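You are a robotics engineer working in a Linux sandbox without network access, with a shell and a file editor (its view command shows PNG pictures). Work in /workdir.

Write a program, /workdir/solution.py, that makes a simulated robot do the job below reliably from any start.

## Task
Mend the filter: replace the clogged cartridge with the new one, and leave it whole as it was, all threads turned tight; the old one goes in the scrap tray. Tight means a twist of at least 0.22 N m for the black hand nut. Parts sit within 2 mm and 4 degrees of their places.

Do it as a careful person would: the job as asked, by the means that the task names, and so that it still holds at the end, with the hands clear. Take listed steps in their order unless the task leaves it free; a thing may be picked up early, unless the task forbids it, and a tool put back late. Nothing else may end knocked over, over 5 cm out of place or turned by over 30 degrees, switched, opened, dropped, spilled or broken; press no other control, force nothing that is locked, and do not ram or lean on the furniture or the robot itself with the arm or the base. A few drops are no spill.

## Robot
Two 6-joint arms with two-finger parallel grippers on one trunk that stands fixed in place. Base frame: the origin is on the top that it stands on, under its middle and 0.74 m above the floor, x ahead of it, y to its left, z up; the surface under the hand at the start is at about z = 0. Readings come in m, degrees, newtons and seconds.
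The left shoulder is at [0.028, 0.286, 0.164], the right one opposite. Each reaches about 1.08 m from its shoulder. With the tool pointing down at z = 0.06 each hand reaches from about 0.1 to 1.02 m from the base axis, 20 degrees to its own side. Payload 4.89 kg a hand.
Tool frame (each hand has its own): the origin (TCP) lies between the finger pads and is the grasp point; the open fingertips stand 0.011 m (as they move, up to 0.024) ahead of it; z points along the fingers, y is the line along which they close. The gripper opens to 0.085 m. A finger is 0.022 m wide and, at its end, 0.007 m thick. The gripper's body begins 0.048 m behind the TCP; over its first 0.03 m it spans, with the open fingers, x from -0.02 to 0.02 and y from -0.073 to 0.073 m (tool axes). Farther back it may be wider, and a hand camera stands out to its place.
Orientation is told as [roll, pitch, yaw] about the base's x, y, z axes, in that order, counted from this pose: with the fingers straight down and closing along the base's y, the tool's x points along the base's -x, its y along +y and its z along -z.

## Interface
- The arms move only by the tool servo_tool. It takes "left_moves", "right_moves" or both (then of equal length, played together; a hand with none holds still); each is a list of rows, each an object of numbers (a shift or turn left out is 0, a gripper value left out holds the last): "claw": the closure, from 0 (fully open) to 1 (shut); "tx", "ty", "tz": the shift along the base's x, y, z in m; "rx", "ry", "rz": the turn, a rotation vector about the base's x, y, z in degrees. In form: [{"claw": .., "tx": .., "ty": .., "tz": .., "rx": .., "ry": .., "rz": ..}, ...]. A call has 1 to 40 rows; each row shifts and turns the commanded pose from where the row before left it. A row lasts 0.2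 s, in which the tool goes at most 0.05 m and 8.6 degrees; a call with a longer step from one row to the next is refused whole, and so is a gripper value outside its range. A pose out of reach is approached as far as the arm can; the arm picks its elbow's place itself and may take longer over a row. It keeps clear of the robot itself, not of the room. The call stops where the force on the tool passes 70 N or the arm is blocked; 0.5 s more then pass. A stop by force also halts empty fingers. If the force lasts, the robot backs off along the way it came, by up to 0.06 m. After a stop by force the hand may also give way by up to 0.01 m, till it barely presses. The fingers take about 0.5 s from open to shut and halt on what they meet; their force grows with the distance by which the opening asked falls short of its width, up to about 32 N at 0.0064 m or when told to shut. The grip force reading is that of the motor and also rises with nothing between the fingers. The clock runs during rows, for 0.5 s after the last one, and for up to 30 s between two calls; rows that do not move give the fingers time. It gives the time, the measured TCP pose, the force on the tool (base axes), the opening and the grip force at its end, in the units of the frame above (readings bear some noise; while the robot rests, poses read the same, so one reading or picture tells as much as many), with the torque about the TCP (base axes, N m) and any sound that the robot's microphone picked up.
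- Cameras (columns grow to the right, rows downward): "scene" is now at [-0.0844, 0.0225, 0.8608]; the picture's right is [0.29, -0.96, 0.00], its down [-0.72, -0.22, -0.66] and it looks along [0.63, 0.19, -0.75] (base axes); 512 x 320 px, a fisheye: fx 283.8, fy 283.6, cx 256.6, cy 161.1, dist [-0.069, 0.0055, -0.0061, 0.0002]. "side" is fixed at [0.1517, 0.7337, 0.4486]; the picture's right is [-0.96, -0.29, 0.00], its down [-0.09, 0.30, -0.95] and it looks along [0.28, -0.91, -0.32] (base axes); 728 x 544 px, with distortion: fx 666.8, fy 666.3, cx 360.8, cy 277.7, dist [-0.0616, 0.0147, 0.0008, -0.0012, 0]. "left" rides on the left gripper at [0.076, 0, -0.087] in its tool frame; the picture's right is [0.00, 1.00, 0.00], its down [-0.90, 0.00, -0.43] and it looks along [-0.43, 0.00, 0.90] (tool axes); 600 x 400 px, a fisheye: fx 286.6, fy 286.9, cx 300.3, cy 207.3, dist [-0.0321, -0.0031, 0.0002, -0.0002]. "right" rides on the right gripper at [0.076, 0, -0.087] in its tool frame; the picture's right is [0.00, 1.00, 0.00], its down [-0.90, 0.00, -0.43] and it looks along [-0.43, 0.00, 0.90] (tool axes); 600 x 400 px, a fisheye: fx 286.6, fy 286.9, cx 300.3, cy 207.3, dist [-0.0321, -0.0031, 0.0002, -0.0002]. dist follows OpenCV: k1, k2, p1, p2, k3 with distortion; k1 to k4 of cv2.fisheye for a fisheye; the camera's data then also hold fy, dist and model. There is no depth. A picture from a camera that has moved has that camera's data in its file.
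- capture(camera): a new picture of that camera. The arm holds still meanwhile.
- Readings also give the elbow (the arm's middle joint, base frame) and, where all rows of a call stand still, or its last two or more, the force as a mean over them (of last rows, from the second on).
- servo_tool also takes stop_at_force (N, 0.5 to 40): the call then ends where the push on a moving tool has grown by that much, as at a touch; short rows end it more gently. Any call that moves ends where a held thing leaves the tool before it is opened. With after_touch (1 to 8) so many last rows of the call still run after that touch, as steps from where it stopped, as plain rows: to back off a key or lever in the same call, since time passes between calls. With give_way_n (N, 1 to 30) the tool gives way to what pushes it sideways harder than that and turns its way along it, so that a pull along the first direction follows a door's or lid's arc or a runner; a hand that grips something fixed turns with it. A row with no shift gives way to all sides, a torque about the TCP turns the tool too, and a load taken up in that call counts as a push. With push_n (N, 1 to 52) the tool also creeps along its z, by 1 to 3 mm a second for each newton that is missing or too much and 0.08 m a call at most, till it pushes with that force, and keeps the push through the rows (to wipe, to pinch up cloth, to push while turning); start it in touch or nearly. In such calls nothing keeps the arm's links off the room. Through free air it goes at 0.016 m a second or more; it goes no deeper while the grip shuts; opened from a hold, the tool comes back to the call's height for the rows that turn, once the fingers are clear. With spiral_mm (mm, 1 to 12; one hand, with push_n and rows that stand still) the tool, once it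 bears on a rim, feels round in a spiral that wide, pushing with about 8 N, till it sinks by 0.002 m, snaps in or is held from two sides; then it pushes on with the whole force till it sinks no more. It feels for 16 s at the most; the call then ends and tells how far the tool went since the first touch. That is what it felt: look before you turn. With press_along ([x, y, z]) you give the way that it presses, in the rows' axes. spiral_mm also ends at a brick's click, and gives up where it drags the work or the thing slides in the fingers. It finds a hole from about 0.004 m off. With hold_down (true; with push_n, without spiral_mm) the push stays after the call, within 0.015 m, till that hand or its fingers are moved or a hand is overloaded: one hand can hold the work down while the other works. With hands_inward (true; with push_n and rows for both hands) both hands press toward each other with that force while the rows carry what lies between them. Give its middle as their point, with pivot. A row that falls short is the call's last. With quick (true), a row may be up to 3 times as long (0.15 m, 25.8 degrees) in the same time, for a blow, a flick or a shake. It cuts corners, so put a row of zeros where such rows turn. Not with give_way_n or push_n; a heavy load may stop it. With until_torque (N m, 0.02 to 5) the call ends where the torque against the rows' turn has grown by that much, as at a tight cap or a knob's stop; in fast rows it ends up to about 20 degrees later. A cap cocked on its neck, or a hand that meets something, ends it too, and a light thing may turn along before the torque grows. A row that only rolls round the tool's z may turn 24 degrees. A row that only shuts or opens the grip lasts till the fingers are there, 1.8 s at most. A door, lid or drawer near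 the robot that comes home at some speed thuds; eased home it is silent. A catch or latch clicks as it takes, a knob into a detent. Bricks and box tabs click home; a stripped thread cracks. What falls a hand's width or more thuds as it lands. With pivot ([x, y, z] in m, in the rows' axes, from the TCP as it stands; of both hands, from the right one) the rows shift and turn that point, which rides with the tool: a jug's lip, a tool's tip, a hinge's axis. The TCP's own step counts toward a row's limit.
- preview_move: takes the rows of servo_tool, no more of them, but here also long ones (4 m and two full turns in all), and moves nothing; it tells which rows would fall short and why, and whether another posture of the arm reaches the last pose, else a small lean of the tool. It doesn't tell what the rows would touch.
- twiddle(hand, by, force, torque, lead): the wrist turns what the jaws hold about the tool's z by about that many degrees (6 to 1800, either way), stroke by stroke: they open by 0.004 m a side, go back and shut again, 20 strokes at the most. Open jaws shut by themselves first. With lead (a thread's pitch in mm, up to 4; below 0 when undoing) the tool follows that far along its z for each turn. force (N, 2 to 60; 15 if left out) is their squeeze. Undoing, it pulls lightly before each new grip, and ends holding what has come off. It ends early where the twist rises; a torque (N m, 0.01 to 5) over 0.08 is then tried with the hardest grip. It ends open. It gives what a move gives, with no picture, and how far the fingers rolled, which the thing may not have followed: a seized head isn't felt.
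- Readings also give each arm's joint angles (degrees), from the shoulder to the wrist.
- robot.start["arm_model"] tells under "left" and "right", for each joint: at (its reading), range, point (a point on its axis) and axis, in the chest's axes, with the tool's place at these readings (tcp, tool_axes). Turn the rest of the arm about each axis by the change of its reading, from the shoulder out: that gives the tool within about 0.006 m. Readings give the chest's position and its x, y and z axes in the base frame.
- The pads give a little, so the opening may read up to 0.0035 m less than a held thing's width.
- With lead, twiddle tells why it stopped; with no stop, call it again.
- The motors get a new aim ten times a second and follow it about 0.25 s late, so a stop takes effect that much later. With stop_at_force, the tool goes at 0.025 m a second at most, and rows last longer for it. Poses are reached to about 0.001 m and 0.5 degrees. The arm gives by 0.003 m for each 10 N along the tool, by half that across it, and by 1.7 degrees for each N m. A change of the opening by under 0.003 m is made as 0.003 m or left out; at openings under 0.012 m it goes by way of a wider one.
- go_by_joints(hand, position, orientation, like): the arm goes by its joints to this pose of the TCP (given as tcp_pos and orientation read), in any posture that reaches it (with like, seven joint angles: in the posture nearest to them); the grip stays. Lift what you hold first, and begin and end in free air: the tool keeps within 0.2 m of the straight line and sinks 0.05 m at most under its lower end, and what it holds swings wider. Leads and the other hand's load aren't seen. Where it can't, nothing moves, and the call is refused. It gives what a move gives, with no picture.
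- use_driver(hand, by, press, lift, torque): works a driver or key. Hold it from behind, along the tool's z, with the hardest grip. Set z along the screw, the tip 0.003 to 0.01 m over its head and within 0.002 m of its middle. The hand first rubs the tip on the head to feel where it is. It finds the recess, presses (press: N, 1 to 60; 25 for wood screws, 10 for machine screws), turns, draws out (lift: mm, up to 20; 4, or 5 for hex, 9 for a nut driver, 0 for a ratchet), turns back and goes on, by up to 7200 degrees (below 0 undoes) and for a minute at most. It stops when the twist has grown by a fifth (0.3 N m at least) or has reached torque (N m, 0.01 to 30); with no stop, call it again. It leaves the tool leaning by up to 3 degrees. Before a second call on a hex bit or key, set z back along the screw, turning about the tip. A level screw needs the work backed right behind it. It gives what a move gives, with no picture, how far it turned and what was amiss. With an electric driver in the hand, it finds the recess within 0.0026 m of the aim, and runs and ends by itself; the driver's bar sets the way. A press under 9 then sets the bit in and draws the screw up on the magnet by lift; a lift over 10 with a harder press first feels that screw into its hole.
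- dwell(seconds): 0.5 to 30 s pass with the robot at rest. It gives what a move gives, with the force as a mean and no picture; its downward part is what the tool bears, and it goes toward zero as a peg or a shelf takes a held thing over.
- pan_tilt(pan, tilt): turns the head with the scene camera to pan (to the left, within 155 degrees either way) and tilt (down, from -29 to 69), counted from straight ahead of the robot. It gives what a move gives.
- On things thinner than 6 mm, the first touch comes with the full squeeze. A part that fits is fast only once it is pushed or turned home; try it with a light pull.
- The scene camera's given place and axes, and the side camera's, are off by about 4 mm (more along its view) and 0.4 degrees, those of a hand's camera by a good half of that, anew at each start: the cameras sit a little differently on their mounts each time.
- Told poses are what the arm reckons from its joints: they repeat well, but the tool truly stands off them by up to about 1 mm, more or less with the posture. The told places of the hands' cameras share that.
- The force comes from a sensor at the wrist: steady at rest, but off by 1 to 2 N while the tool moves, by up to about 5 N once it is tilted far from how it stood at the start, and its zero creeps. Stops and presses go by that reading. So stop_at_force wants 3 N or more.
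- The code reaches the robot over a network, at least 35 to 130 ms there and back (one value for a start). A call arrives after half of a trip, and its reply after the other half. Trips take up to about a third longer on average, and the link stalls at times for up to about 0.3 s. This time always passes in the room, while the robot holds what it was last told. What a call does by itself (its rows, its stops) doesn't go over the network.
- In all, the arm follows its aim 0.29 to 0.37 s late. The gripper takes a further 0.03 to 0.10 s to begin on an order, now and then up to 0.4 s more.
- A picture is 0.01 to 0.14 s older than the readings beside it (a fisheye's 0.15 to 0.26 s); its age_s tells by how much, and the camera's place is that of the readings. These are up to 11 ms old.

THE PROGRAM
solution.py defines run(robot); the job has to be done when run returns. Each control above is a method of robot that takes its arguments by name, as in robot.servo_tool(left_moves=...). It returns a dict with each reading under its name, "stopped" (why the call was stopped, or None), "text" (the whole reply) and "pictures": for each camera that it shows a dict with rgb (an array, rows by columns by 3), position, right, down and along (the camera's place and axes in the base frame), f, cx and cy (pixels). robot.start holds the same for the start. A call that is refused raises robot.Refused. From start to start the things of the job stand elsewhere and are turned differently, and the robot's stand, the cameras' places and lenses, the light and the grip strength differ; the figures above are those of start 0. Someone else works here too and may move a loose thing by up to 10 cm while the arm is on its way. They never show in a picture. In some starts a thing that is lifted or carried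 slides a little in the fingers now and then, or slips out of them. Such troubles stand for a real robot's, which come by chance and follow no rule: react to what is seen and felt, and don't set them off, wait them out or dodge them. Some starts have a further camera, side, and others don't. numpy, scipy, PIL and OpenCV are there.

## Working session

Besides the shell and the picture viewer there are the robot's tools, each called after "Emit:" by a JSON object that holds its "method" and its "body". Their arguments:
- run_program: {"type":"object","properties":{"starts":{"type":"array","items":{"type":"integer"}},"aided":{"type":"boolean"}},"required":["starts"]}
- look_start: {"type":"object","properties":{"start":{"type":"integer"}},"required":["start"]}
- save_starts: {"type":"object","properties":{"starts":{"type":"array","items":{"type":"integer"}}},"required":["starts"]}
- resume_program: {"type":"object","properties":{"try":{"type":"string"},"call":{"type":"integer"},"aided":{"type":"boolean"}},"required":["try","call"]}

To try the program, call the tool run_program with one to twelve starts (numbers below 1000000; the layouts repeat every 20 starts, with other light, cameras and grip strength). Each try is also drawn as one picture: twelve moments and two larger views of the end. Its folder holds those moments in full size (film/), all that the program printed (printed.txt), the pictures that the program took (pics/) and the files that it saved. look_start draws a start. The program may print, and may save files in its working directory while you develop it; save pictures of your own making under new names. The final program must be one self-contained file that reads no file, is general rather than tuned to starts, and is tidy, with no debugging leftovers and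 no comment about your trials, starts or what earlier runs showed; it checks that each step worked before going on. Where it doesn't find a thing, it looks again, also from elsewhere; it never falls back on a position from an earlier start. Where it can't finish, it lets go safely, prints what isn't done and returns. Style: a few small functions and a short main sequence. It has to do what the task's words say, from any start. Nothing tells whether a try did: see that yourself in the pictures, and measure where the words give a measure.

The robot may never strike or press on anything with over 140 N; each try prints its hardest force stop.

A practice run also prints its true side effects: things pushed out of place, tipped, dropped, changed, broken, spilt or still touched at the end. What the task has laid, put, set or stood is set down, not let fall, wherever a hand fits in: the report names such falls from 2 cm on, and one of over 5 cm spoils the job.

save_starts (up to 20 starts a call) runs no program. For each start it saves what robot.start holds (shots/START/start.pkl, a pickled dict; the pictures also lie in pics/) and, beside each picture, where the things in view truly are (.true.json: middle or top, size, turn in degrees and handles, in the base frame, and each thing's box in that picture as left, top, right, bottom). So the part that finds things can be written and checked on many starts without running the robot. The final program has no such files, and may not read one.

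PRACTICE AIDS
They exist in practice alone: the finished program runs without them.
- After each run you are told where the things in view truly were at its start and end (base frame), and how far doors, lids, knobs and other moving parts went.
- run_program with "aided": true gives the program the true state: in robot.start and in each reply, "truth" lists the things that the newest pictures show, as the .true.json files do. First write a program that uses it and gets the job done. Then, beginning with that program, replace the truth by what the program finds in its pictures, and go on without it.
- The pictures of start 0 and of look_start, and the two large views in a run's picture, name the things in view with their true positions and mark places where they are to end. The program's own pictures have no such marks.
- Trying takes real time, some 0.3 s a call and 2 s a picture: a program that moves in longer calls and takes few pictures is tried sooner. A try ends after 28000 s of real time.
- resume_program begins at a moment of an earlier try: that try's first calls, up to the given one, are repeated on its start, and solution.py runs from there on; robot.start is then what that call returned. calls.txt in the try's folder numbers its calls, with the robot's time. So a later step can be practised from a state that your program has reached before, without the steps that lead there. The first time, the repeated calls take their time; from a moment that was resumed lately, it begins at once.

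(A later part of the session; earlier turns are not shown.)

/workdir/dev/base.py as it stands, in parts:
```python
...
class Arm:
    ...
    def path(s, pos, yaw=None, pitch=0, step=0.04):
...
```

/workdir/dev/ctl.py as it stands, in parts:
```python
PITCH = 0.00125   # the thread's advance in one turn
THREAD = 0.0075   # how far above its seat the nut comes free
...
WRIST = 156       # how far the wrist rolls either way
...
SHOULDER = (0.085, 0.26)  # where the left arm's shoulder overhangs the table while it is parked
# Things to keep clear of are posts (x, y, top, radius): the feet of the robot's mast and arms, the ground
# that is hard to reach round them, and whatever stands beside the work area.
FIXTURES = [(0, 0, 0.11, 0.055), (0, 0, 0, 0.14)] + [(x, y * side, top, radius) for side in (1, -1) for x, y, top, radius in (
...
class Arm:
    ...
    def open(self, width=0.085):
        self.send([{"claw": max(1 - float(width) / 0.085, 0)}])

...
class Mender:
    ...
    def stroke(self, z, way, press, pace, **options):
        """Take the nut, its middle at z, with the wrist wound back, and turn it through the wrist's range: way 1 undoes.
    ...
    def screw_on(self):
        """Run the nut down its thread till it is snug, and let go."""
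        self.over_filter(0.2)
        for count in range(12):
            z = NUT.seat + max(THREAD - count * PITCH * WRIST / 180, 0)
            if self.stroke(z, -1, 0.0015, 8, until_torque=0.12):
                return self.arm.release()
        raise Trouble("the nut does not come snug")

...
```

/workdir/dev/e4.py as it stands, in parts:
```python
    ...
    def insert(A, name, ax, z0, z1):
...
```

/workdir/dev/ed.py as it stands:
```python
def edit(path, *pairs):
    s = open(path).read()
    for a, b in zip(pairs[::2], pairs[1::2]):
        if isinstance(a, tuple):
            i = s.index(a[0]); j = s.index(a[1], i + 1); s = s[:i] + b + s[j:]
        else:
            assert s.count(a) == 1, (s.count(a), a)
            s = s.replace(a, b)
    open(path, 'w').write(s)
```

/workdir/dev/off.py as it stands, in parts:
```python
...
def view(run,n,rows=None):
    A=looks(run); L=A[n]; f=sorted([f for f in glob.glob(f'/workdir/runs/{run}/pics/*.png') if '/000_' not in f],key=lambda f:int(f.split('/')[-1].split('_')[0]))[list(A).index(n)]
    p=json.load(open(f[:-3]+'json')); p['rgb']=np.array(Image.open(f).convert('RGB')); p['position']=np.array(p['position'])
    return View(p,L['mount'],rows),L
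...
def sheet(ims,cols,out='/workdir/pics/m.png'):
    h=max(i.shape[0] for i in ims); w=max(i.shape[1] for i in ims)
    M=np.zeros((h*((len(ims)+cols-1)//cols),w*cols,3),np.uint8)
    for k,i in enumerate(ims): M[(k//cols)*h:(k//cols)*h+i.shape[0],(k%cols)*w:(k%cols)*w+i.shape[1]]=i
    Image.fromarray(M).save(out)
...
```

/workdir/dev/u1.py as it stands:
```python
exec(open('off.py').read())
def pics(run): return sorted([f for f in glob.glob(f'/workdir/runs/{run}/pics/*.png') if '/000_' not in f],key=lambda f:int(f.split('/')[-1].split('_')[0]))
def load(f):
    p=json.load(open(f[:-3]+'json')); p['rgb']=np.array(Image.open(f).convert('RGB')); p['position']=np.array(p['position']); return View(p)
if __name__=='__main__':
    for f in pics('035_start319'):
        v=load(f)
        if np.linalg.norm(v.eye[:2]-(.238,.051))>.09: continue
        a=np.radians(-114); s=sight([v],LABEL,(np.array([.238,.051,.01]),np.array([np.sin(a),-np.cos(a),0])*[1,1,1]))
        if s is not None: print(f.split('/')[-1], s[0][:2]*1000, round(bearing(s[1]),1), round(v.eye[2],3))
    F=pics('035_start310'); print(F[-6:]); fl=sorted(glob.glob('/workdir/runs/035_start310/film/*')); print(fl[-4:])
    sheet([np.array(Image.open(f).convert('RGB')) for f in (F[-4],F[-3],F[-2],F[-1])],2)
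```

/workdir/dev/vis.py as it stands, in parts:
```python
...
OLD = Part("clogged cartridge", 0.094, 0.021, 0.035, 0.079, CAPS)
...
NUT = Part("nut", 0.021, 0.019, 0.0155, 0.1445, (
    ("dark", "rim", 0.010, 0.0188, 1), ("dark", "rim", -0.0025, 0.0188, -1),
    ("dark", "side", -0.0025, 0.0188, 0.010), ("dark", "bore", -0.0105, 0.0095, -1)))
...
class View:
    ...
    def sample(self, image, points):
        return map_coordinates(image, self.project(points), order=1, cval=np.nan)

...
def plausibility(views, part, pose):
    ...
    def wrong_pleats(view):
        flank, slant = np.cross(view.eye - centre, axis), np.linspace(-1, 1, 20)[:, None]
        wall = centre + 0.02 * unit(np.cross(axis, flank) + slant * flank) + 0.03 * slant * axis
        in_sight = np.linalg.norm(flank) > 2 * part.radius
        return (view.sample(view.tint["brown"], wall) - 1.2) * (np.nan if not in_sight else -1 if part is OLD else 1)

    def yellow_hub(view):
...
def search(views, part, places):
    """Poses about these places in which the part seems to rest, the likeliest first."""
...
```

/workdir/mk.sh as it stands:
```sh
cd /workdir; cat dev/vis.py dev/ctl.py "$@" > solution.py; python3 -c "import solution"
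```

```bash
cd /workdir && python3 - <<'E'
import re,glob,pickle
w=lambda a:(a+180)%360-180
out=[]
for f in sorted(glob.glob('runs/0[23]*/log.txt')):
    if f[5:8]<'025': continue
    L=[l for l in open(f) if 'until_torque' in l]
    m=re.search(r'twist of ([0-9.]+)',open(f.replace('log.txt','printed.txt')).read())
    if len(L)!=7 or not m: continue
    A=pickle.load(open(f.replace('log.txt','looks.pkl'),'rb'))
    n0,n1=int(L[0].split()[0]),int(L[-1].split()[0])
    y=[(k,v['truth']['black hand nut']['yaw']-v['truth']['water filter head']['yaw']) for k,v in A.items() if {'water filter head','black hand nut'}<=set(v['truth'])]
    b=[a for k,a in y if k<n0]; c=[(k,a) for k,a in y if k>n1]
    last=max(int(l.split()[0]) for l in open(f) if "'rz': -2" in l)
    if c[-1][0]>last: out.append((w(b[-1]-c[-1][1]),w(b[-1]-c[0][1]),float(m[1]),f[5:17]))
out.sort(); print(len(out)); print([(int(a),int(b),c) for a,b,c,d in out]); print(out[:4])
E
```

```text
Traceback (most recent call last):
  File "<stdin>", line 14, in <module>
IndexError: list index out of range
```

```bash
cd /workdir && cat > dev/u2.py <<'E'
import re,glob,pickle,sys
w=lambda a:(a+180)%360-180
out=[]
for f in sorted(glob.glob('/workdir/runs/0[234]*/log.txt')):
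    r=f.split('/')[-2]
    if r[:3]<sys.argv[1]: continue
    L=[l for l in open(f) if 'until_torque' in l]
    m=re.search(r'twist of ([0-9.]+)',open(f.replace('log.txt','printed.txt')).read())
    if len(L)!=7 or not m: continue
    A=pickle.load(open(f.replace('log.txt','looks.pkl'),'rb'))
    n0,n1=int(L[0].split()[0]),int(L[-1].split()[0])
    y=[(k,v['truth']['black hand nut']['yaw']-v['truth']['water filter head']['yaw']) for k,v in A.items() if {'water filter head','black hand nut'}<=set(v['truth'])]
    b=[a for k,a in y if k<n0]; c=[(k,a) for k,a in y if k>n1]
    last=max(int(l.split()[0]) for l in open(f) if "'rz': -2" in l)
    if b and c and c[-1][0]>last: out.append((w(b[-1]-c[-1][1]),w(b[-1]-c[0][1]),float(m[1]),r))
out.sort(); print(len(out)); print([(int(a),int(b),c) for a,b,c,d in out]); print(out[:4])
E
python3 dev/u2.py 025
```

```text
38
[(12, 2, 0.31), (12, 3, 0.33), (13, 0, 0.3), (13, 0, 0.32), (13, 1, 0.25), (13, 1, 0.3), (13, 2, 0.31), (13, 3, 0.3), (14, 2, 0.32), (14, 4, 0.34), (14, 5, 0.32), (14, 6, 0.35), (14, 7, 0.31), (15, -1, 0.31), (15, 0, 0.28), (15, 0, 0.31), (15, 0, 0.34), (15, 2, 0.36), (15, 3, 0.13), (15, 3, 0.31), (15, 3, 0.32), (15, 4, 0.31), (15, 4, 0.32), (15, 5, 0.34), (15, 8, 0.3), (15, 15, 0.32), (16, 0, 0.33), (16, 2, 0.31), (16, 2, 0.32), (16, 3, 0.3), (16, 3, 0.32), (16, 3, 0.34), (16, 5, 0.33), (16, 16, 0.32), (17, 2, 0.23), (17, 8, 0.37), (17, 17, 0.38), (18, 3, 0.26)]
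[(12.0, 2.0, 0.31, '027_start213'), (12.0, 3.0, 0.33, '025_start200'), (13.0, 0.0, 0.3, '029_start141'), (13.0, 0.0, 0.32, '029_start150')]
```

```bash
cd /workdir && python3 - <<'E'
import sys; sys.path.insert(0,'dev')
from ed import edit
edit('dev/ctl.py',
'''        """Run the nut down its thread till it is snug, and let go."""''',
'''        """Run the nut down its thread till it is snug, the last turn slowly, and let go."""''',
'''            z = NUT.seat + max(THREAD - count * PITCH * WRIST / 180, 0)
            if self.stroke(z, -1, 0.0015, 8, until_torque=0.12):''',
'''            gap = max(THREAD - count * PITCH * WRIST / 180, 0)
            if self.stroke(NUT.seat + gap, -1, 0.0015, 8 if gap > PITCH else 4, until_torque=0.12):''',
'''# Things to keep clear of are posts (x, y, top, radius): the feet of the robot's mast and arms, the ground
# that is hard to reach round them, and whatever stands beside the work area.''',
'''# Things to keep clear of are posts (x, y, top, radius): the feet of the robot's mast and arms, the ground
# that is hard to reach round them and under the shoulders, and whatever stands beside the work area.''')
edit('dev/vis.py',
'''        in_sight = np.linalg.norm(flank) > 2 * part.radius
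        return (view.sample(view.tint["brown"], wall) - 1.2) * (np.nan if not in_sight else -1 if part is OLD else 1)
''',
'''        brown = np.where(np.linalg.norm(flank) > 2 * part.radius, view.sample(view.tint["brown"], wall) - 1.2, np.nan)
        return -brown if part is OLD else brown
''')
E
sh mk.sh && python3 - <<'E'
import ast,re
s=open('/workdir/solution.py').read(); t=ast.parse(s)
names=[n.name for n in ast.walk(t) if isinstance(n,(ast.FunctionDef,ast.ClassDef))]+[x.id for n in t.body if isinstance(n,ast.Assign) for x in ast.walk(n.targets[0]) if isinstance(x,ast.Name)]+[a.asname or a.name for n in t.body if isinstance(n,(ast.Import,ast.ImportFrom)) for a in n.names]
print('used once:',[n for n in set(names) if len(re.findall(r'\b'+n+r'\b',s))<2])
print([l for l in s.split('\n') if re.search(r'truth|pickle|[^.\w]open\(|trial|debug|practice',l)], len(s.split('\n')))
E
```

```text
used once: ['run', '__getitem__']
['    def open(self, width=0.085):'] 1055
```

Emit:
{"method": "run_program", "body": {"starts": [1010,1011,1012,1013,1014,1015,1016,1017,1018,1019]}}

```text
start 1010: the program ran to its end; ended at 742 s after 392 calls; force stops 0; side effects: none; picture: runs/037_start1010/film.png
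truly, at the start (base frame, m): water filter head middle [0.395, 0.056, 0.076], turned -62.0 degrees; new cartridge middle [0.205, 0.255, 0.02], turned -91.0 degrees; clear filter bell middle [0.395, 0.056, 0.083], turned -62.0 degrees; black hand nut middle [0.395, 0.056, 0.144], turned -62.0 degrees; clogged cartridge middle [0.395, 0.056, 0.079], turned -62.0 degrees; scrap tray top [0.349, -0.196, 0.003], turned -102.0 degrees; water filter leaflet middle [0.6, 0.156, 0.133], turned -88.0 degrees; small green board middle [0.365, 0.266, 0.005], turned -90.0 degrees; scrap tray middle [0.349, -0.196, 0.015], turned -102.0 degrees
truly, at the end (base frame, m): 
The nut took a twist of 0.30 N m.
The filter is mended.

start 1011: the program ran to its end; ended at 956 s after 527 calls; force stops 0; side effects: none; picture: runs/037_start1011/film.png
truly, at the start (base frame, m): water filter head middle [0.352, 0.073, 0.076], turned -73.0 degrees; new cartridge middle [0.289, 0.292, 0.057], turned 24.0 degrees; clear filter bell middle [0.352, 0.073, 0.083], turned -73.0 degrees; black hand nut middle [0.352, 0.073, 0.144], turned -73.0 degrees; clogged cartridge middle [0.352, 0.073, 0.079], turned -73.0 degrees; scrap tray top [0.327, -0.144, 0.003], turned -112.0 degrees; water filter leaflet middle [0.544, 0.189, 0.133], turned -89.0 degrees; scrap tray middle [0.327, -0.144, 0.015], turned -112.0 degrees; small green board middle [0.291, 0.33, 0.005], turned -107.0 degrees
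truly, at the end (base frame, m): water filter head middle [0.352, 0.073, 0.076], turned -73.0 degrees; new cartridge middle [0.352, 0.073, 0.079], turned -50.0 degrees; clear filter bell middle [0.351, 0.073, 0.083], turned -87.0 degrees; black hand nut middle [0.352, 0.073, 0.145], turned 47.0 degrees; clogged cartridge middle [0.327, -0.145, 0.051], turned -69.0 degrees; scrap tray top [0.327, -0.144, 0.003], turned -112.0 degrees; water filter leaflet middle [0.544, 0.189, 0.133], turned -89.0 degrees; tall coffee glass middle [0.435, -0.52, 0.066], turned -90.0 degrees
Setback: the bell slipped out of the fingers.
Setback: the bell is no longer under the hand.
Setback: the nut has not yet shown that it is tight.
The nut took a twist of 0.39 N m.
The filter is mended.

start 1012: the program ran to its end; ended at 757 s after 383 calls; force stops 0; side effects: none; picture: runs/037_start1012/film.png
truly, at the start (base frame, m): water filter head middle [0.35, -0.048, 0.076], turned -111.0 degrees; new cartridge middle [0.241, 0.215, 0.057], turned -167.0 degrees; clear filter bell middle [0.35, -0.048, 0.083], turned -111.0 degrees; black hand nut middle [0.35, -0.048, 0.144], turned -111.0 degrees; clogged cartridge middle [0.35, -0.048, 0.079], turned -111.0 degrees; scrap tray top [0.317, -0.247, 0.003], turned -82.0 degrees; water filter leaflet middle [0.553, 0.056, 0.133], turned -86.0 degrees; small green board middle [0.319, 0.228, 0.005], turned -104.0 degrees; tall coffee glass middle [0.435, -0.62, 0.066], turned -90.0 degrees; scrap tray middle [0.317, -0.247, 0.015], turned -82.0 degrees
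truly, at the end (base frame, m): water filter head middle [0.351, -0.048, 0.076], turned -111.0 degrees; new cartridge middle [0.35, -0.048, 0.079], turned 115.0 degrees; clear filter bell middle [0.351, -0.047, 0.083], turned 71.0 degrees; black hand nut middle [0.351, -0.048, 0.145], turned -16.0 degrees; clogged cartridge middle [0.316, -0.247, 0.051], turned -90.0 degrees; scrap tray top [0.317, -0.247, 0.003], turned -82.0 degrees
Setback: the nut is no longer under the hand.
The nut took a twist of 0.36 N m.
The filter is mended.

start 1013: the program ran to its end; ended at 715 s after 381 calls; force stops 0; side effects: none; picture: runs/037_start1013/film.png
truly, at the start (base frame, m): water filter head middle [0.19, 0.033, 0.076], turned -96.0 degrees; new cartridge middle [0.371, 0.191, 0.057], turned 32.0 degrees; clear filter bell middle [0.19, 0.033, 0.083], turned -96.0 degrees; black hand nut middle [0.19, 0.033, 0.144], turned -96.0 degrees; clogged cartridge middle [0.19, 0.033, 0.079], turned -96.0 degrees; scrap tray top [0.333, -0.181, 0.003], turned -103.0 degrees; water filter leaflet middle [0.559, 0.087, 0.133], turned -86.0 degrees; scrap tray middle [0.333, -0.181, 0.015], turned -103.0 degrees; small green board middle [0.314, 0.277, 0.005], turned -94.0 degrees
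truly, at the end (base frame, m): water filter head middle [0.191, 0.034, 0.076], turned -96.0 degrees; new cartridge middle [0.192, 0.034, 0.079], turned -64.0 degrees; clear filter bell middle [0.191, 0.034, 0.083], turned 84.0 degrees; black hand nut middle [0.191, 0.034, 0.145], turned 48.0 degrees; clogged cartridge middle [0.331, -0.179, 0.051], turned -90.0 degrees; scrap tray top [0.333, -0.181, 0.003], turned -103.0 degrees; tall coffee glass middle [0.435, -0.57, 0.066], turned -90.0 degrees; water filter leaflet middle [0.559, 0.087, 0.133], turned -86.0 degrees
Setback: the nut has not yet shown that it is tight.
The nut took a twist of 0.38 N m.
The filter is mended.

start 1014: the program ran to its end; ended at 729 s after 383 calls; force stops 0; side effects: none; picture: runs/037_start1014/film.png
truly, at the start (base frame, m): water filter head middle [0.339, -0.053, 0.076], turned -67.0 degrees; new cartridge middle [0.284, 0.135, 0.057], turned -38.0 degrees; clear filter bell middle [0.339, -0.053, 0.083], turned -67.0 degrees; black hand nut middle [0.339, -0.053, 0.144], turned -67.0 degrees; clogged cartridge middle [0.339, -0.053, 0.079], turned -67.0 degrees; scrap tray top [0.338, -0.28, 0.003], turned -76.0 degrees; water filter leaflet middle [0.606, -0.032, 0.133], turned -91.0 degrees; small green board middle [0.354, 0.156, 0.005], turned -89.0 degrees; scrap tray middle [0.338, -0.28, 0.015], turned -76.0 degrees
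truly, at the end (base frame, m): water filter head middle [0.339, -0.051, 0.076], turned -66.0 degrees; new cartridge middle [0.339, -0.051, 0.079], turned 72.0 degrees; clear filter bell middle [0.339, -0.051, 0.083], turned 119.0 degrees; black hand nut middle [0.339, -0.051, 0.145], turned 77.0 degrees; clogged cartridge middle [0.337, -0.279, 0.051], turned -90.0 degrees; scrap tray top [0.338, -0.28, 0.003], turned -76.0 degrees
Setback: the nut has not yet shown that it is tight.
The nut took a twist of 0.36 N m.
The filter is mended.

start 1015: the program ran to its end; ended at 696 s after 357 calls; force stops 0; side effects: none; picture: runs/037_start1015/film.png
truly, at the start (base frame, m): water filter head middle [0.238, 0.026, 0.076], turned -106.0 degrees; new cartridge middle [0.275, 0.244, 0.057], turned -152.0 degrees; clear filter bell middle [0.238, 0.026, 0.083], turned -106.0 degrees; black hand nut middle [0.238, 0.026, 0.144], turned -106.0 degrees; clogged cartridge middle [0.238, 0.026, 0.079], turned -106.0 degrees; scrap tray top [0.349, -0.176, 0.003], turned -110.0 degrees; water filter leaflet middle [0.599, 0.094, 0.133], turned -89.0 degrees; scrap tray middle [0.349, -0.176, 0.015], turned -110.0 degrees; small green board middle [0.328, 0.253, 0.005], turned -67.0 degrees
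truly, at the end (base frame, m): water filter head middle [0.238, 0.027, 0.076], turned -105.0 degrees; new cartridge middle [0.238, 0.027, 0.079], turned 102.0 degrees; clear filter bell middle [0.239, 0.028, 0.083], turned 76.0 degrees; black hand nut middle [0.238, 0.027, 0.145], turned -65.0 degrees; clogged cartridge middle [0.349, -0.177, 0.051], turned -90.0 degrees; scrap tray top [0.349, -0.176, 0.003], turned -110.0 degrees; tall coffee glass middle [0.485, -0.57, 0.066], turned -90.0 degrees; water filter leaflet middle [0.599, 0.094, 0.133], turned -89.0 degrees
The nut took a twist of 0.34 N m.
The filter is mended.

start 1016: the program ran to its end; ended at 673 s after 361 calls; force stops 0; side effects: none; picture: runs/037_start1016/film.png
truly, at the start (base frame, m): water filter head middle [0.334, 0.105, 0.076], turned -59.0 degrees; new cartridge middle [0.329, 0.267, 0.057], turned 68.0 degrees; clear filter bell middle [0.334, 0.105, 0.083], turned -59.0 degrees; black hand nut middle [0.334, 0.105, 0.144], turned -59.0 degrees; clogged cartridge middle [0.334, 0.105, 0.079], turned -59.0 degrees; scrap tray top [0.333, -0.152, 0.003], turned -102.0 degrees; water filter leaflet middle [0.555, 0.097, 0.133], turned -93.0 degrees; scrap tray middle [0.333, -0.152, 0.015], turned -102.0 degrees; small green board middle [0.29, 0.293, 0.005], turned -90.0 degrees
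truly, at the end (base frame, m): water filter head middle [0.334, 0.105, 0.076], turned -59.0 degrees; new cartridge middle [0.333, 0.105, 0.079], turned 10.0 degrees; clear filter bell middle [0.333, 0.105, 0.083], turned 153.0 degrees; black hand nut middle [0.334, 0.105, 0.145], turned -145.0 degrees; clogged cartridge middle [0.333, -0.152, 0.051], turned -60.0 degrees; scrap tray top [0.333, -0.152, 0.003], turned -102.0 degrees; tall coffee glass middle [0.435, -0.52, 0.066], turned -90.0 degrees; water filter leaflet middle [0.555, 0.097, 0.133], turned -93.0 degrees
The nut took a twist of 0.33 N m.
The filter is mended.

start 1017: the program ran to its end; ended at 696 s after 356 calls; force stops 0; side effects: none; picture: runs/037_start1017/film.png
truly, at the start (base frame, m): water filter head middle [0.287, 0.049, 0.076], turned -64.0 degrees; new cartridge middle [0.386, 0.204, 0.057], turned -155.0 degrees; clear filter bell middle [0.287, 0.049, 0.083], turned -64.0 degrees; black hand nut middle [0.287, 0.049, 0.144], turned -64.0 degrees; clogged cartridge middle [0.287, 0.049, 0.079], turned -64.0 degrees; scrap tray top [0.343, -0.174, 0.003], turned -62.0 degrees; water filter leaflet middle [0.616, 0.132, 0.133], turned -93.0 degrees; scrap tray middle [0.343, -0.174, 0.015], turned -62.0 degrees; small green board middle [0.335, 0.243, 0.005], turned -96.0 degrees
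truly, at the end (base frame, m): water filter head middle [0.287, 0.049, 0.076], turned -63.0 degrees; new cartridge middle [0.286, 0.049, 0.079], turned 142.0 degrees; clear filter bell middle [0.287, 0.049, 0.083], turned 175.0 degrees; black hand nut middle [0.287, 0.049, 0.145], turned 155.0 degrees; clogged cartridge middle [0.343, -0.175, 0.051], turned -59.0 degrees; scrap tray top [0.343, -0.174, 0.003], turned -62.0 degrees; water filter leaflet middle [0.616, 0.132, 0.133], turned -93.0 degrees; tall coffee glass middle [0.485, -0.57, 0.066], turned -90.0 degrees
The nut took a twist of 0.31 N m.
The filter is mended.

start 1018: the program ran to its end; ended at 833 s after 415 calls; force stops 0; side effects: none; picture: runs/037_start1018/film.png
truly, at the start (base frame, m): water filter head middle [0.144, -0.033, 0.076], turned -58.0 degrees; new cartridge middle [0.344, 0.158, 0.057], turned -109.0 degrees; clear filter bell middle [0.144, -0.033, 0.083], turned -58.0 degrees; black hand nut middle [0.144, -0.033, 0.144], turned -58.0 degrees; clogged cartridge middle [0.144, -0.033, 0.079], turned -58.0 degrees; scrap tray top [0.333, -0.239, 0.003], turned -88.0 degrees; water filter leaflet middle [0.545, 0.046, 0.133], turned -90.0 degrees; small green board middle [0.301, 0.191, 0.005], turned -106.0 degrees; tall coffee glass middle [0.435, -0.62, 0.066], turned -90.0 degrees; scrap tray middle [0.333, -0.239, 0.015], turned -88.0 degrees
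truly, at the end (base frame, m): water filter head middle [0.144, -0.034, 0.076], turned -57.0 degrees; new cartridge middle [0.143, -0.034, 0.079], turned 72.0 degrees; clear filter bell middle [0.144, -0.034, 0.083], turned -179.0 degrees; black hand nut middle [0.144, -0.034, 0.145], turned 124.0 degrees; clogged cartridge middle [0.332, -0.241, 0.051], turned -61.0 degrees; scrap tray top [0.333, -0.239, 0.003], turned -88.0 degrees
The nut took a twist of 0.32 N m.
The filter is mended.

start 1019: the program ran to its end; ended at 664 s after 354 calls; force stops 0; side effects: none; picture: runs/037_start1019/film.png
truly, at the start (base frame, m): water filter head middle [0.239, 0.051, 0.076], turned -109.0 degrees; new cartridge middle [0.397, 0.263, 0.057], turned -119.0 degrees; clear filter bell middle [0.239, 0.051, 0.083], turned -109.0 degrees; black hand nut middle [0.239, 0.051, 0.144], turned -109.0 degrees; clogged cartridge middle [0.239, 0.051, 0.079], turned -109.0 degrees; scrap tray top [0.369, -0.19, 0.003], turned -83.0 degrees; water filter leaflet middle [0.61, 0.182, 0.133], turned -90.0 degrees; scrap tray middle [0.369, -0.19, 0.015], turned -83.0 degrees; small green board middle [0.385, 0.274, 0.005], turned -92.0 degrees
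truly, at the end (base frame, m): water filter head middle [0.238, 0.051, 0.076], turned -109.0 degrees; new cartridge middle [0.238, 0.051, 0.079], turned 131.0 degrees; clear filter bell middle [0.238, 0.051, 0.083], turned 38.0 degrees; black hand nut middle [0.238, 0.051, 0.145], turned 102.0 degrees; clogged cartridge middle [0.368, -0.189, 0.051], turned -90.0 degrees; scrap tray top [0.369, -0.19, 0.003], turned -83.0 degrees; water filter leaflet middle [0.61, 0.182, 0.133], turned -90.0 degrees; tall coffee glass middle [0.485, -0.57, 0.066], turned -90.0 degrees
The nut took a twist of 0.31 N m.
The filter is mended.
```

```bash
cd /workdir && cmp solution.py runs/037_start1010/solution.py && cp solution.py dev/final_037.py && cd dev && python3 -c "
__name__='x'
exec(open('u1.py').read())
F=pics('037_start1010')
sheet([np.array(Image.open(f).convert('RGB')) for f in (F[-3],F[-2],F[-1],sorted(glob.glob('/workdir/runs/037_start1010/film/*'))[-1])],2)"
```

```text
(no output)
```

View /workdir/pics/m.png

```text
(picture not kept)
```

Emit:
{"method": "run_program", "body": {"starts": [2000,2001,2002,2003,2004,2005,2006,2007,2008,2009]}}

```text
start 2000: the program ran to its end; ended at 726 s after 386 calls; force stops 0; side effects: none; picture: runs/038_start2000/film.png
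truly, at the start (base frame, m): water filter head middle [0.34, -0.03, 0.076], turned -120.0 degrees; new cartridge middle [0.286, 0.186, 0.057], turned -109.0 degrees; clear filter bell middle [0.34, -0.03, 0.083], turned -120.0 degrees; black hand nut middle [0.34, -0.03, 0.144], turned -120.0 degrees; clogged cartridge middle [0.34, -0.03, 0.079], turned -120.0 degrees; scrap tray top [0.304, -0.216, 0.003], turned -91.0 degrees; water filter leaflet middle [0.565, 0.012, 0.133], turned -92.0 degrees; small green board middle [0.297, 0.189, 0.005], turned -97.0 degrees; scrap tray middle [0.304, -0.216, 0.015], turned -91.0 degrees
truly, at the end (base frame, m): water filter head middle [0.34, -0.03, 0.076], turned -120.0 degrees; new cartridge middle [0.34, -0.029, 0.079], turned 162.0 degrees; clear filter bell middle [0.34, -0.029, 0.083], turned 29.0 degrees; black hand nut middle [0.34, -0.03, 0.145], turned -124.0 degrees; clogged cartridge middle [0.303, -0.215, 0.051], turned -90.0 degrees; scrap tray top [0.304, -0.216, 0.003], turned -91.0 degrees
Setback: the nut has not yet shown that it is tight.
The nut took a twist of 0.31 N m.
The filter is mended.

start 2001: the program ran to its end; ended at 828 s after 446 calls; force stops 0; side effects: none; picture: runs/038_start2001/film.png
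truly, at the start (base frame, m): water filter head middle [0.356, -0.036, 0.076], turned -138.0 degrees; new cartridge middle [0.271, 0.211, 0.057], turned -55.0 degrees; clear filter bell middle [0.356, -0.036, 0.083], turned -138.0 degrees; black hand nut middle [0.356, -0.036, 0.144], turned -138.0 degrees; clogged cartridge middle [0.356, -0.036, 0.079], turned -138.0 degrees; scrap tray top [0.312, -0.25, 0.003], turned -110.0 degrees; water filter leaflet middle [0.568, 0.058, 0.133], turned -91.0 degrees; small green board middle [0.313, 0.219, 0.005], turned -89.0 degrees; scrap tray middle [0.312, -0.25, 0.015], turned -110.0 degrees
truly, at the end (base frame, m): water filter head middle [0.355, -0.037, 0.076], turned -137.0 degrees; new cartridge middle [0.355, -0.036, 0.079], turned -163.0 degrees; clear filter bell middle [0.355, -0.036, 0.083], turned -105.0 degrees; black hand nut middle [0.355, -0.037, 0.145], turned -131.0 degrees; clogged cartridge middle [0.311, -0.249, 0.051], turned -120.0 degrees; scrap tray top [0.312, -0.25, 0.003], turned -110.0 degrees
Setback: the nut has not yet shown that it is tight.
Setback: the nut has not yet shown that it is tight.
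Setback: the nut has not yet shown that it is tight.
Setback: the nut has not yet shown that it is tight.
The nut took a twist of 0.38 N m.
The filter is mended.

start 2002: the program ran to its end; ended at 731 s after 374 calls; force stops 1, the hardest at 70 N; side effects: none; picture: runs/038_start2002/film.png
truly, at the start (base frame, m): water filter head middle [0.236, -0.066, 0.076], turned -61.0 degrees; new cartridge middle [0.373, 0.081, 0.057], turned 47.0 degrees; clear filter bell middle [0.236, -0.066, 0.083], turned -61.0 degrees; black hand nut middle [0.236, -0.066, 0.144], turned -61.0 degrees; clogged cartridge middle [0.236, -0.066, 0.079], turned -61.0 degrees; scrap tray top [0.371, -0.302, 0.003], turned -63.0 degrees; water filter leaflet middle [0.614, 0.093, 0.133], turned -94.0 degrees; tall coffee glass middle [0.485, -0.67, 0.066], turned -90.0 degrees; small green board middle [0.34, 0.16, 0.005], turned -90.0 degrees; glass holder middle [0.39, -0.647, 0.035], turned -90.0 degrees; scrap tray middle [0.371, -0.302, 0.015], turned -63.0 degrees; white serving board middle [0.365, -0.65, 0.005], turned -90.0 degrees
truly, at the end (base frame, m): water filter head middle [0.236, -0.066, 0.076], turned -61.0 degrees; new cartridge middle [0.236, -0.066, 0.079], turned 165.0 degrees; clear filter bell middle [0.236, -0.066, 0.083], turned 179.0 degrees; black hand nut middle [0.236, -0.066, 0.145], turned 179.0 degrees; clogged cartridge middle [0.37, -0.302, 0.051], turned -60.0 degrees; scrap tray top [0.371, -0.302, 0.003], turned -63.0 degrees; water filter leaflet middle [0.614, 0.093, 0.133], turned -94.0 degrees
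Setback: the nut has not yet shown that it is tight.
The nut took a twist of 0.30 N m.
The filter is mended.

start 2003: the program ran to its end; ended at 722 s after 367 calls; force stops 0; side effects: none; picture: runs/038_start2003/film.png
truly, at the start (base frame, m): water filter head middle [0.264, 0.037, 0.076], turned -87.0 degrees; new cartridge middle [0.32, 0.246, 0.057], turned -22.0 degrees; clear filter bell middle [0.264, 0.037, 0.083], turned -87.0 degrees; black hand nut middle [0.264, 0.037, 0.144], turned -87.0 degrees; clogged cartridge middle [0.264, 0.037, 0.079], turned -87.0 degrees; scrap tray top [0.323, -0.19, 0.003], turned -84.0 degrees; water filter leaflet middle [0.552, 0.1, 0.133], turned -93.0 degrees; small green board middle [0.289, 0.258, 0.005], turned -103.0 degrees; scrap tray middle [0.323, -0.19, 0.015], turned -84.0 degrees
truly, at the end (base frame, m): water filter head middle [0.264, 0.037, 0.076], turned -87.0 degrees; new cartridge middle [0.264, 0.038, 0.079], turned -105.0 degrees; clear filter bell middle [0.264, 0.038, 0.083], turned 124.0 degrees; black hand nut middle [0.264, 0.037, 0.145], turned -27.0 degrees; clogged cartridge middle [0.323, -0.189, 0.051], turned -90.0 degrees; scrap tray top [0.323, -0.19, 0.003], turned -84.0 degrees; water filter leaflet middle [0.552, 0.1, 0.133], turned -93.0 degrees; tall coffee glass middle [0.435, -0.57, 0.066], turned -90.0 degrees
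The nut took a twist of 0.31 N m.
The filter is mended.

start 2004: the program ran to its end; ended at 760 s after 403 calls; force stops 0; side effects: none; picture: runs/038_start2004/film.png
truly, at the start (base frame, m): water filter head middle [0.208, -0.032, 0.076], turned -111.0 degrees; new cartridge middle [0.215, 0.195, 0.057], turned 139.0 degrees; clear filter bell middle [0.208, -0.032, 0.083], turned -111.0 degrees; black hand nut middle [0.208, -0.032, 0.144], turned -111.0 degrees; clogged cartridge middle [0.208, -0.032, 0.079], turned -111.0 degrees; scrap tray top [0.286, -0.22, 0.003], turned -103.0 degrees; water filter leaflet middle [0.551, 0.04, 0.133], turned -85.0 degrees; tall coffee glass middle [0.435, -0.62, 0.066], turned -90.0 degrees; small green board middle [0.284, 0.218, 0.005], turned -75.0 degrees
truly, at the end (base frame, m): water filter head middle [0.208, -0.032, 0.076], turned -111.0 degrees; new cartridge middle [0.208, -0.031, 0.079], turned 24.0 degrees; clear filter bell middle [0.208, -0.031, 0.083], turned 77.0 degrees; black hand nut middle [0.208, -0.032, 0.145], turned 49.0 degrees; clogged cartridge middle [0.285, -0.218, 0.051], turned -90.0 degrees; scrap tray top [0.286, -0.22, 0.003], turned -103.0 degrees
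Setback: the bell slipped out of the fingers.
Setback: the new cartridge slipped out of the fingers.
The nut took a twist of 0.31 N m.
The filter is mended.

start 2005: the program ran to its end; ended at 560 s after 800 calls; force stops 0; side effects: none; picture: runs/038_start2005/film.png
truly, at the start (base frame, m): water filter head middle [0.332, 0.096, 0.076], turned -83.0 degrees; new cartridge middle [0.141, 0.197, 0.021], turned -12.0 degrees; clear filter bell middle [0.332, 0.096, 0.083], turned -83.0 degrees; black hand nut middle [0.332, 0.096, 0.144], turned -83.0 degrees; clogged cartridge middle [0.332, 0.096, 0.079], turned -83.0 degrees; scrap tray top [0.345, -0.083, 0.003], turned -95.0 degrees; water filter leaflet middle [0.608, 0.137, 0.133], turned -92.0 degrees; scrap tray middle [0.345, -0.083, 0.015], turned -95.0 degrees; small green board middle [0.34, 0.31, 0.005], turned -90.0 degrees
truly, at the end (base frame, m): water filter head middle [0.332, 0.096, 0.076], turned -83.0 degrees; new cartridge middle [0.141, 0.197, 0.021], turned -12.0 degrees; clear filter bell middle [0.157, -0.304, 0.029], turned 64.0 degrees; black hand nut middle [0.32, -0.239, 0.011], turned -139.0 degrees; clogged cartridge middle [0.332, 0.095, 0.079], turned -83.0 degrees; scrap tray top [0.346, -0.083, 0.003], turned -95.0 degrees; tall coffee glass middle [0.485, -0.52, 0.066], turned -90.0 degrees; water filter leaflet middle [0.608, 0.137, 0.133], turned -92.0 degrees; glass holder middle [0.39, -0.497, 0.035], turned -90.0 degrees
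Setback: the bell slipped out of the fingers.
Setback: the bell is out of reach.
Setback: the bell is out of reach.
Setback: the bell is out of reach.
Setback: the bell is out of reach.
Setback: the bell is out of reach.
Setback: the bell is out of reach.
Setback: the bell is out of reach.
Setback: the bell is out of reach.
Setback: the bell is out of reach.
Not done: take the bell off; put the clogged cartridge in the scrap tray; fit the new cartridge; put the bell back; screw the nut on; turn the nut tight; make sure that the clogged cartridge is still in the tray.

start 2006: the program ran to its end; ended at 773 s after 406 calls; force stops 0; side effects: none; picture: runs/038_start2006/film.png
truly, at the start (base frame, m): water filter head middle [0.312, 0.042, 0.076], turned -126.0 degrees; new cartridge middle [0.314, 0.24, 0.057], turned -52.0 degrees; clear filter bell middle [0.312, 0.042, 0.083], turned -126.0 degrees; black hand nut middle [0.312, 0.042, 0.144], turned -126.0 degrees; clogged cartridge middle [0.312, 0.042, 0.079], turned -126.0 degrees; scrap tray top [0.351, -0.179, 0.003], turned -88.0 degrees; water filter leaflet middle [0.596, 0.123, 0.133], turned -82.0 degrees; scrap tray middle [0.351, -0.179, 0.015], turned -88.0 degrees; small green board middle [0.349, 0.256, 0.005], turned -77.0 degrees
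truly, at the end (base frame, m): water filter head middle [0.312, 0.042, 0.076], turned -126.0 degrees; new cartridge middle [0.311, 0.042, 0.079], turned -176.0 degrees; clear filter bell middle [0.312, 0.043, 0.083], turned 24.0 degrees; black hand nut middle [0.312, 0.042, 0.145], turned -107.0 degrees; clogged cartridge middle [0.351, -0.177, 0.051], turned -121.0 degrees; scrap tray top [0.351, -0.179, 0.003], turned -88.0 degrees; water filter leaflet middle [0.596, 0.123, 0.133], turned -82.0 degrees; tall coffee glass middle [0.485, -0.57, 0.066], turned -90.0 degrees
Setback: the nut has not yet shown that it is tight.
Setback: the nut has not yet shown that it is tight.
Setback: the nut has not yet shown that it is tight.
The nut took a twist of 0.40 N m.
The filter is mended.

start 2007: the program ran to its end; ended at 700 s after 363 calls; force stops 0; side effects: none; picture: runs/038_start2007/film.png
truly, at the start (base frame, m): water filter head middle [0.404, 0.003, 0.076], turned -107.0 degrees; new cartridge middle [0.39, 0.173, 0.057], turned 77.0 degrees; clear filter bell middle [0.404, 0.003, 0.083], turned -107.0 degrees; black hand nut middle [0.404, 0.003, 0.144], turned -107.0 degrees; clogged cartridge middle [0.404, 0.003, 0.079], turned -107.0 degrees; scrap tray top [0.338, -0.225, 0.003], turned -74.0 degrees; water filter leaflet middle [0.619, 0.046, 0.133], turned -88.0 degrees; small green board middle [0.346, 0.213, 0.005], turned -97.0 degrees; scrap tray middle [0.338, -0.225, 0.015], turned -74.0 degrees
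truly, at the end (base frame, m): water filter head middle [0.404, 0.002, 0.076], turned -107.0 degrees; new cartridge middle [0.404, 0.003, 0.079], turned 118.0 degrees; clear filter bell middle [0.404, 0.003, 0.083], turned 82.0 degrees; black hand nut middle [0.404, 0.002, 0.145], turned -165.0 degrees; clogged cartridge middle [0.337, -0.225, 0.051], turned -90.0 degrees; scrap tray top [0.338, -0.225, 0.003], turned -74.0 degrees
The nut took a twist of 0.30 N m.
The filter is mended.

start 2008: the program ran to its end; ended at 768 s after 401 calls; force stops 0; side effects: none; picture: runs/038_start2008/film.png
truly, at the start (base frame, m): water filter head middle [0.411, 0.025, 0.076], turned -123.0 degrees; new cartridge middle [0.248, 0.099, 0.021], turned -4.0 degrees; clear filter bell middle [0.411, 0.025, 0.083], turned -123.0 degrees; black hand nut middle [0.411, 0.025, 0.144], turned -123.0 degrees; clogged cartridge middle [0.411, 0.025, 0.079], turned -123.0 degrees; scrap tray top [0.37, -0.205, 0.003], turned -107.0 degrees; water filter leaflet middle [0.618, 0.138, 0.133], turned -92.0 degrees; scrap tray middle [0.37, -0.205, 0.015], turned -107.0 degrees; small green board middle [0.337, 0.252, 0.005], turned -96.0 degrees
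truly, at the end (base frame, m): water filter head middle [0.41, 0.023, 0.076], turned -126.0 degrees; new cartridge middle [0.409, 0.023, 0.079], turned -22.0 degrees; clear filter bell middle [0.41, 0.022, 0.083], turned 54.0 degrees; black hand nut middle [0.41, 0.023, 0.145], turned 147.0 degrees; clogged cartridge middle [0.368, -0.203, 0.051], turned -120.0 degrees; scrap tray top [0.37, -0.205, 0.003], turned -107.0 degrees; water filter leaflet middle [0.618, 0.138, 0.133], turned -92.0 degrees; tall coffee glass middle [0.485, -0.57, 0.066], turned -90.0 degrees
The nut took a twist of 0.30 N m.
The filter is mended.

start 2009: the program ran to its end; ended at 794 s after 402 calls; force stops 0; side effects: none; picture: runs/038_start2009/film.png
truly, at the start (base frame, m): water filter head middle [0.244, 0.007, 0.076], turned -104.0 degrees; new cartridge middle [0.329, 0.186, 0.057], turned -146.0 degrees; clear filter bell middle [0.244, 0.007, 0.083], turned -104.0 degrees; black hand nut middle [0.244, 0.007, 0.144], turned -104.0 degrees; clogged cartridge middle [0.244, 0.007, 0.079], turned -104.0 degrees; scrap tray top [0.312, -0.2, 0.003], turned -100.0 degrees; water filter leaflet middle [0.558, 0.093, 0.133], turned -85.0 degrees; small green board middle [0.292, 0.229, 0.005], turned -88.0 degrees; tall coffee glass middle [0.435, -0.57, 0.066], turned -90.0 degrees
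truly, at the end (base frame, m): water filter head middle [0.244, 0.007, 0.076], turned -104.0 degrees; new cartridge middle [0.243, 0.007, 0.079], turned 80.0 degrees; clear filter bell middle [0.244, 0.007, 0.083], turned 47.0 degrees; black hand nut middle [0.244, 0.007, 0.145], turned 172.0 degrees; clogged cartridge middle [0.31, -0.201, 0.051], turned -89.0 degrees; scrap tray top [0.312, -0.2, 0.003], turned -100.0 degrees; water filter leaflet middle [0.558, 0.093, 0.133], turned -85.0 degrees; tall coffee glass middle [0.435, -0.57, 0.066], turned -90.0 degrees
Setback: the nut has not yet shown that it is tight.
Setback: the nut has not yet shown that it is tight.
Setback: the nut has not yet shown that it is tight.
The nut took a twist of 0.37 N m.
The filter is mended.
```

View /workdir/runs/038_start2005/film.png

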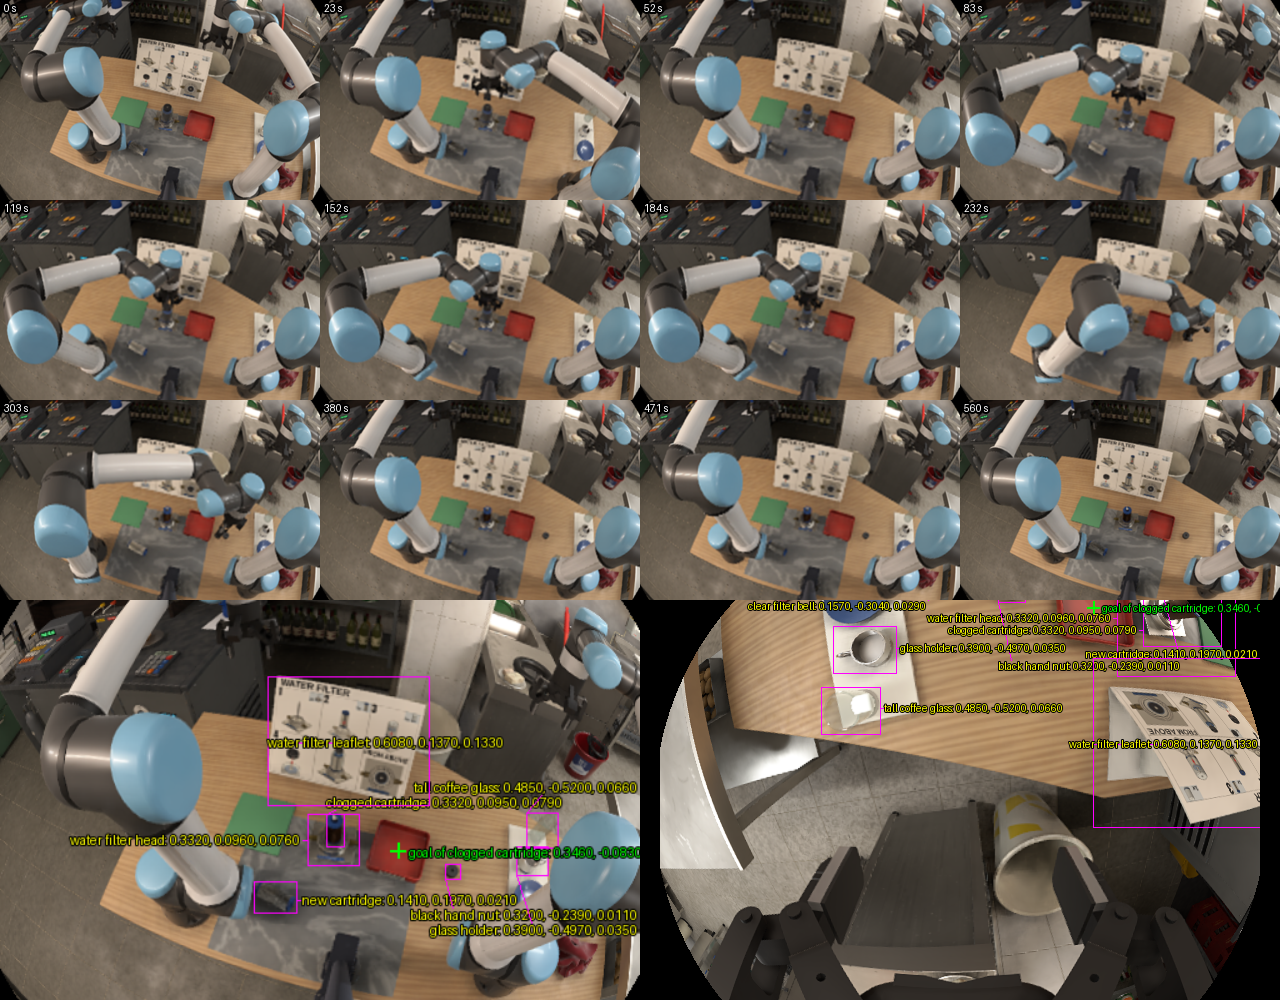

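```bash
cd /workdir && awk '{k=$4; if(k!=p){if(NR>1&&s>120&&s<330)printf "%s-%s %s %ss; ", s,NR-1,substr(p,1,4),t; s=NR; t=$2; p=k}}' runs/038_start2005/calls.txt; echo; tail -42 runs/038_start2002/calls.txt | awk '{printf "%s:%s:%s ", $1,$2,substr($4,1,1)}'
```

```text
123-123 capt 227.2s; 124-130 serv 228.6s; 131-131 capt 243.3s; 132-132 prev 243.5s; 133-134 serv 247.6s; 135-135 capt 248.5s; 136-145 serv 250.3s; 146-147 prev 267.7s; 148-154 serv 271.5s; 155-155 capt 280.5s; 156-157 serv 284.0s; 158-158 capt 284.9s; 159-160 serv 303.2s; 161-161 capt 304.2s; 162-165 prev 304.4s; 166-166 serv 310.5s; 167-167 prev 310.6s; 168-168 serv 312.6s; 169-194 prev 312.7s; 195-196 serv 316.3s; 197-222 prev 318.6s; 223-228 serv 322.3s; 229-229 capt 331.0s; 230-231 serv 332.8s; 232-232 capt 333.8s; 233-233 prev 334.0s; 234-234 serv 338.3s; 235-252 prev 338.4s; 253-254 serv 341.5s; 255-283 prev 343.8s; 284-285 serv 347.7s; 286-301 prev 350.0s; 302-306 serv 352.1s; 307-307 capt 361.1s; 308-311 prev 361.3s; 312-312 serv 367.4s; 313-313 prev 367.6s; 314-314 serv 369.5s; 315-341 prev 369.6s; 
333:674.9:s 334:675.8:s 335:675.9:c 336:677.1:s 337:678.8:s 338:680.1:s 339:683.3:s 340:685.9:s 341:687.0:s 342:688.1:s 343:689.4:s 344:690.7:s 345:692.6:s 346:693.5:s 347:693.5:c 348:694.7:s 349:696.4:s 350:697.7:s 351:700.7:s 352:703.7:s 353:704.6:s 354:705.5:s 355:706.4:s 356:707.3:s 357:708.2:s 358:709.1:s 359:710.0:s 360:711.0:s 361:712.1:s 362:713.4:s 363:714.5:s 364:714.6:p 365:718.3:s 366:719.2:s 367:719.3:c 368:723.3:s 369:724.2:s 370:724.2:c 371:725.3:s 372:726.6:s 373:727.5:s 374:731.2:s 
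```

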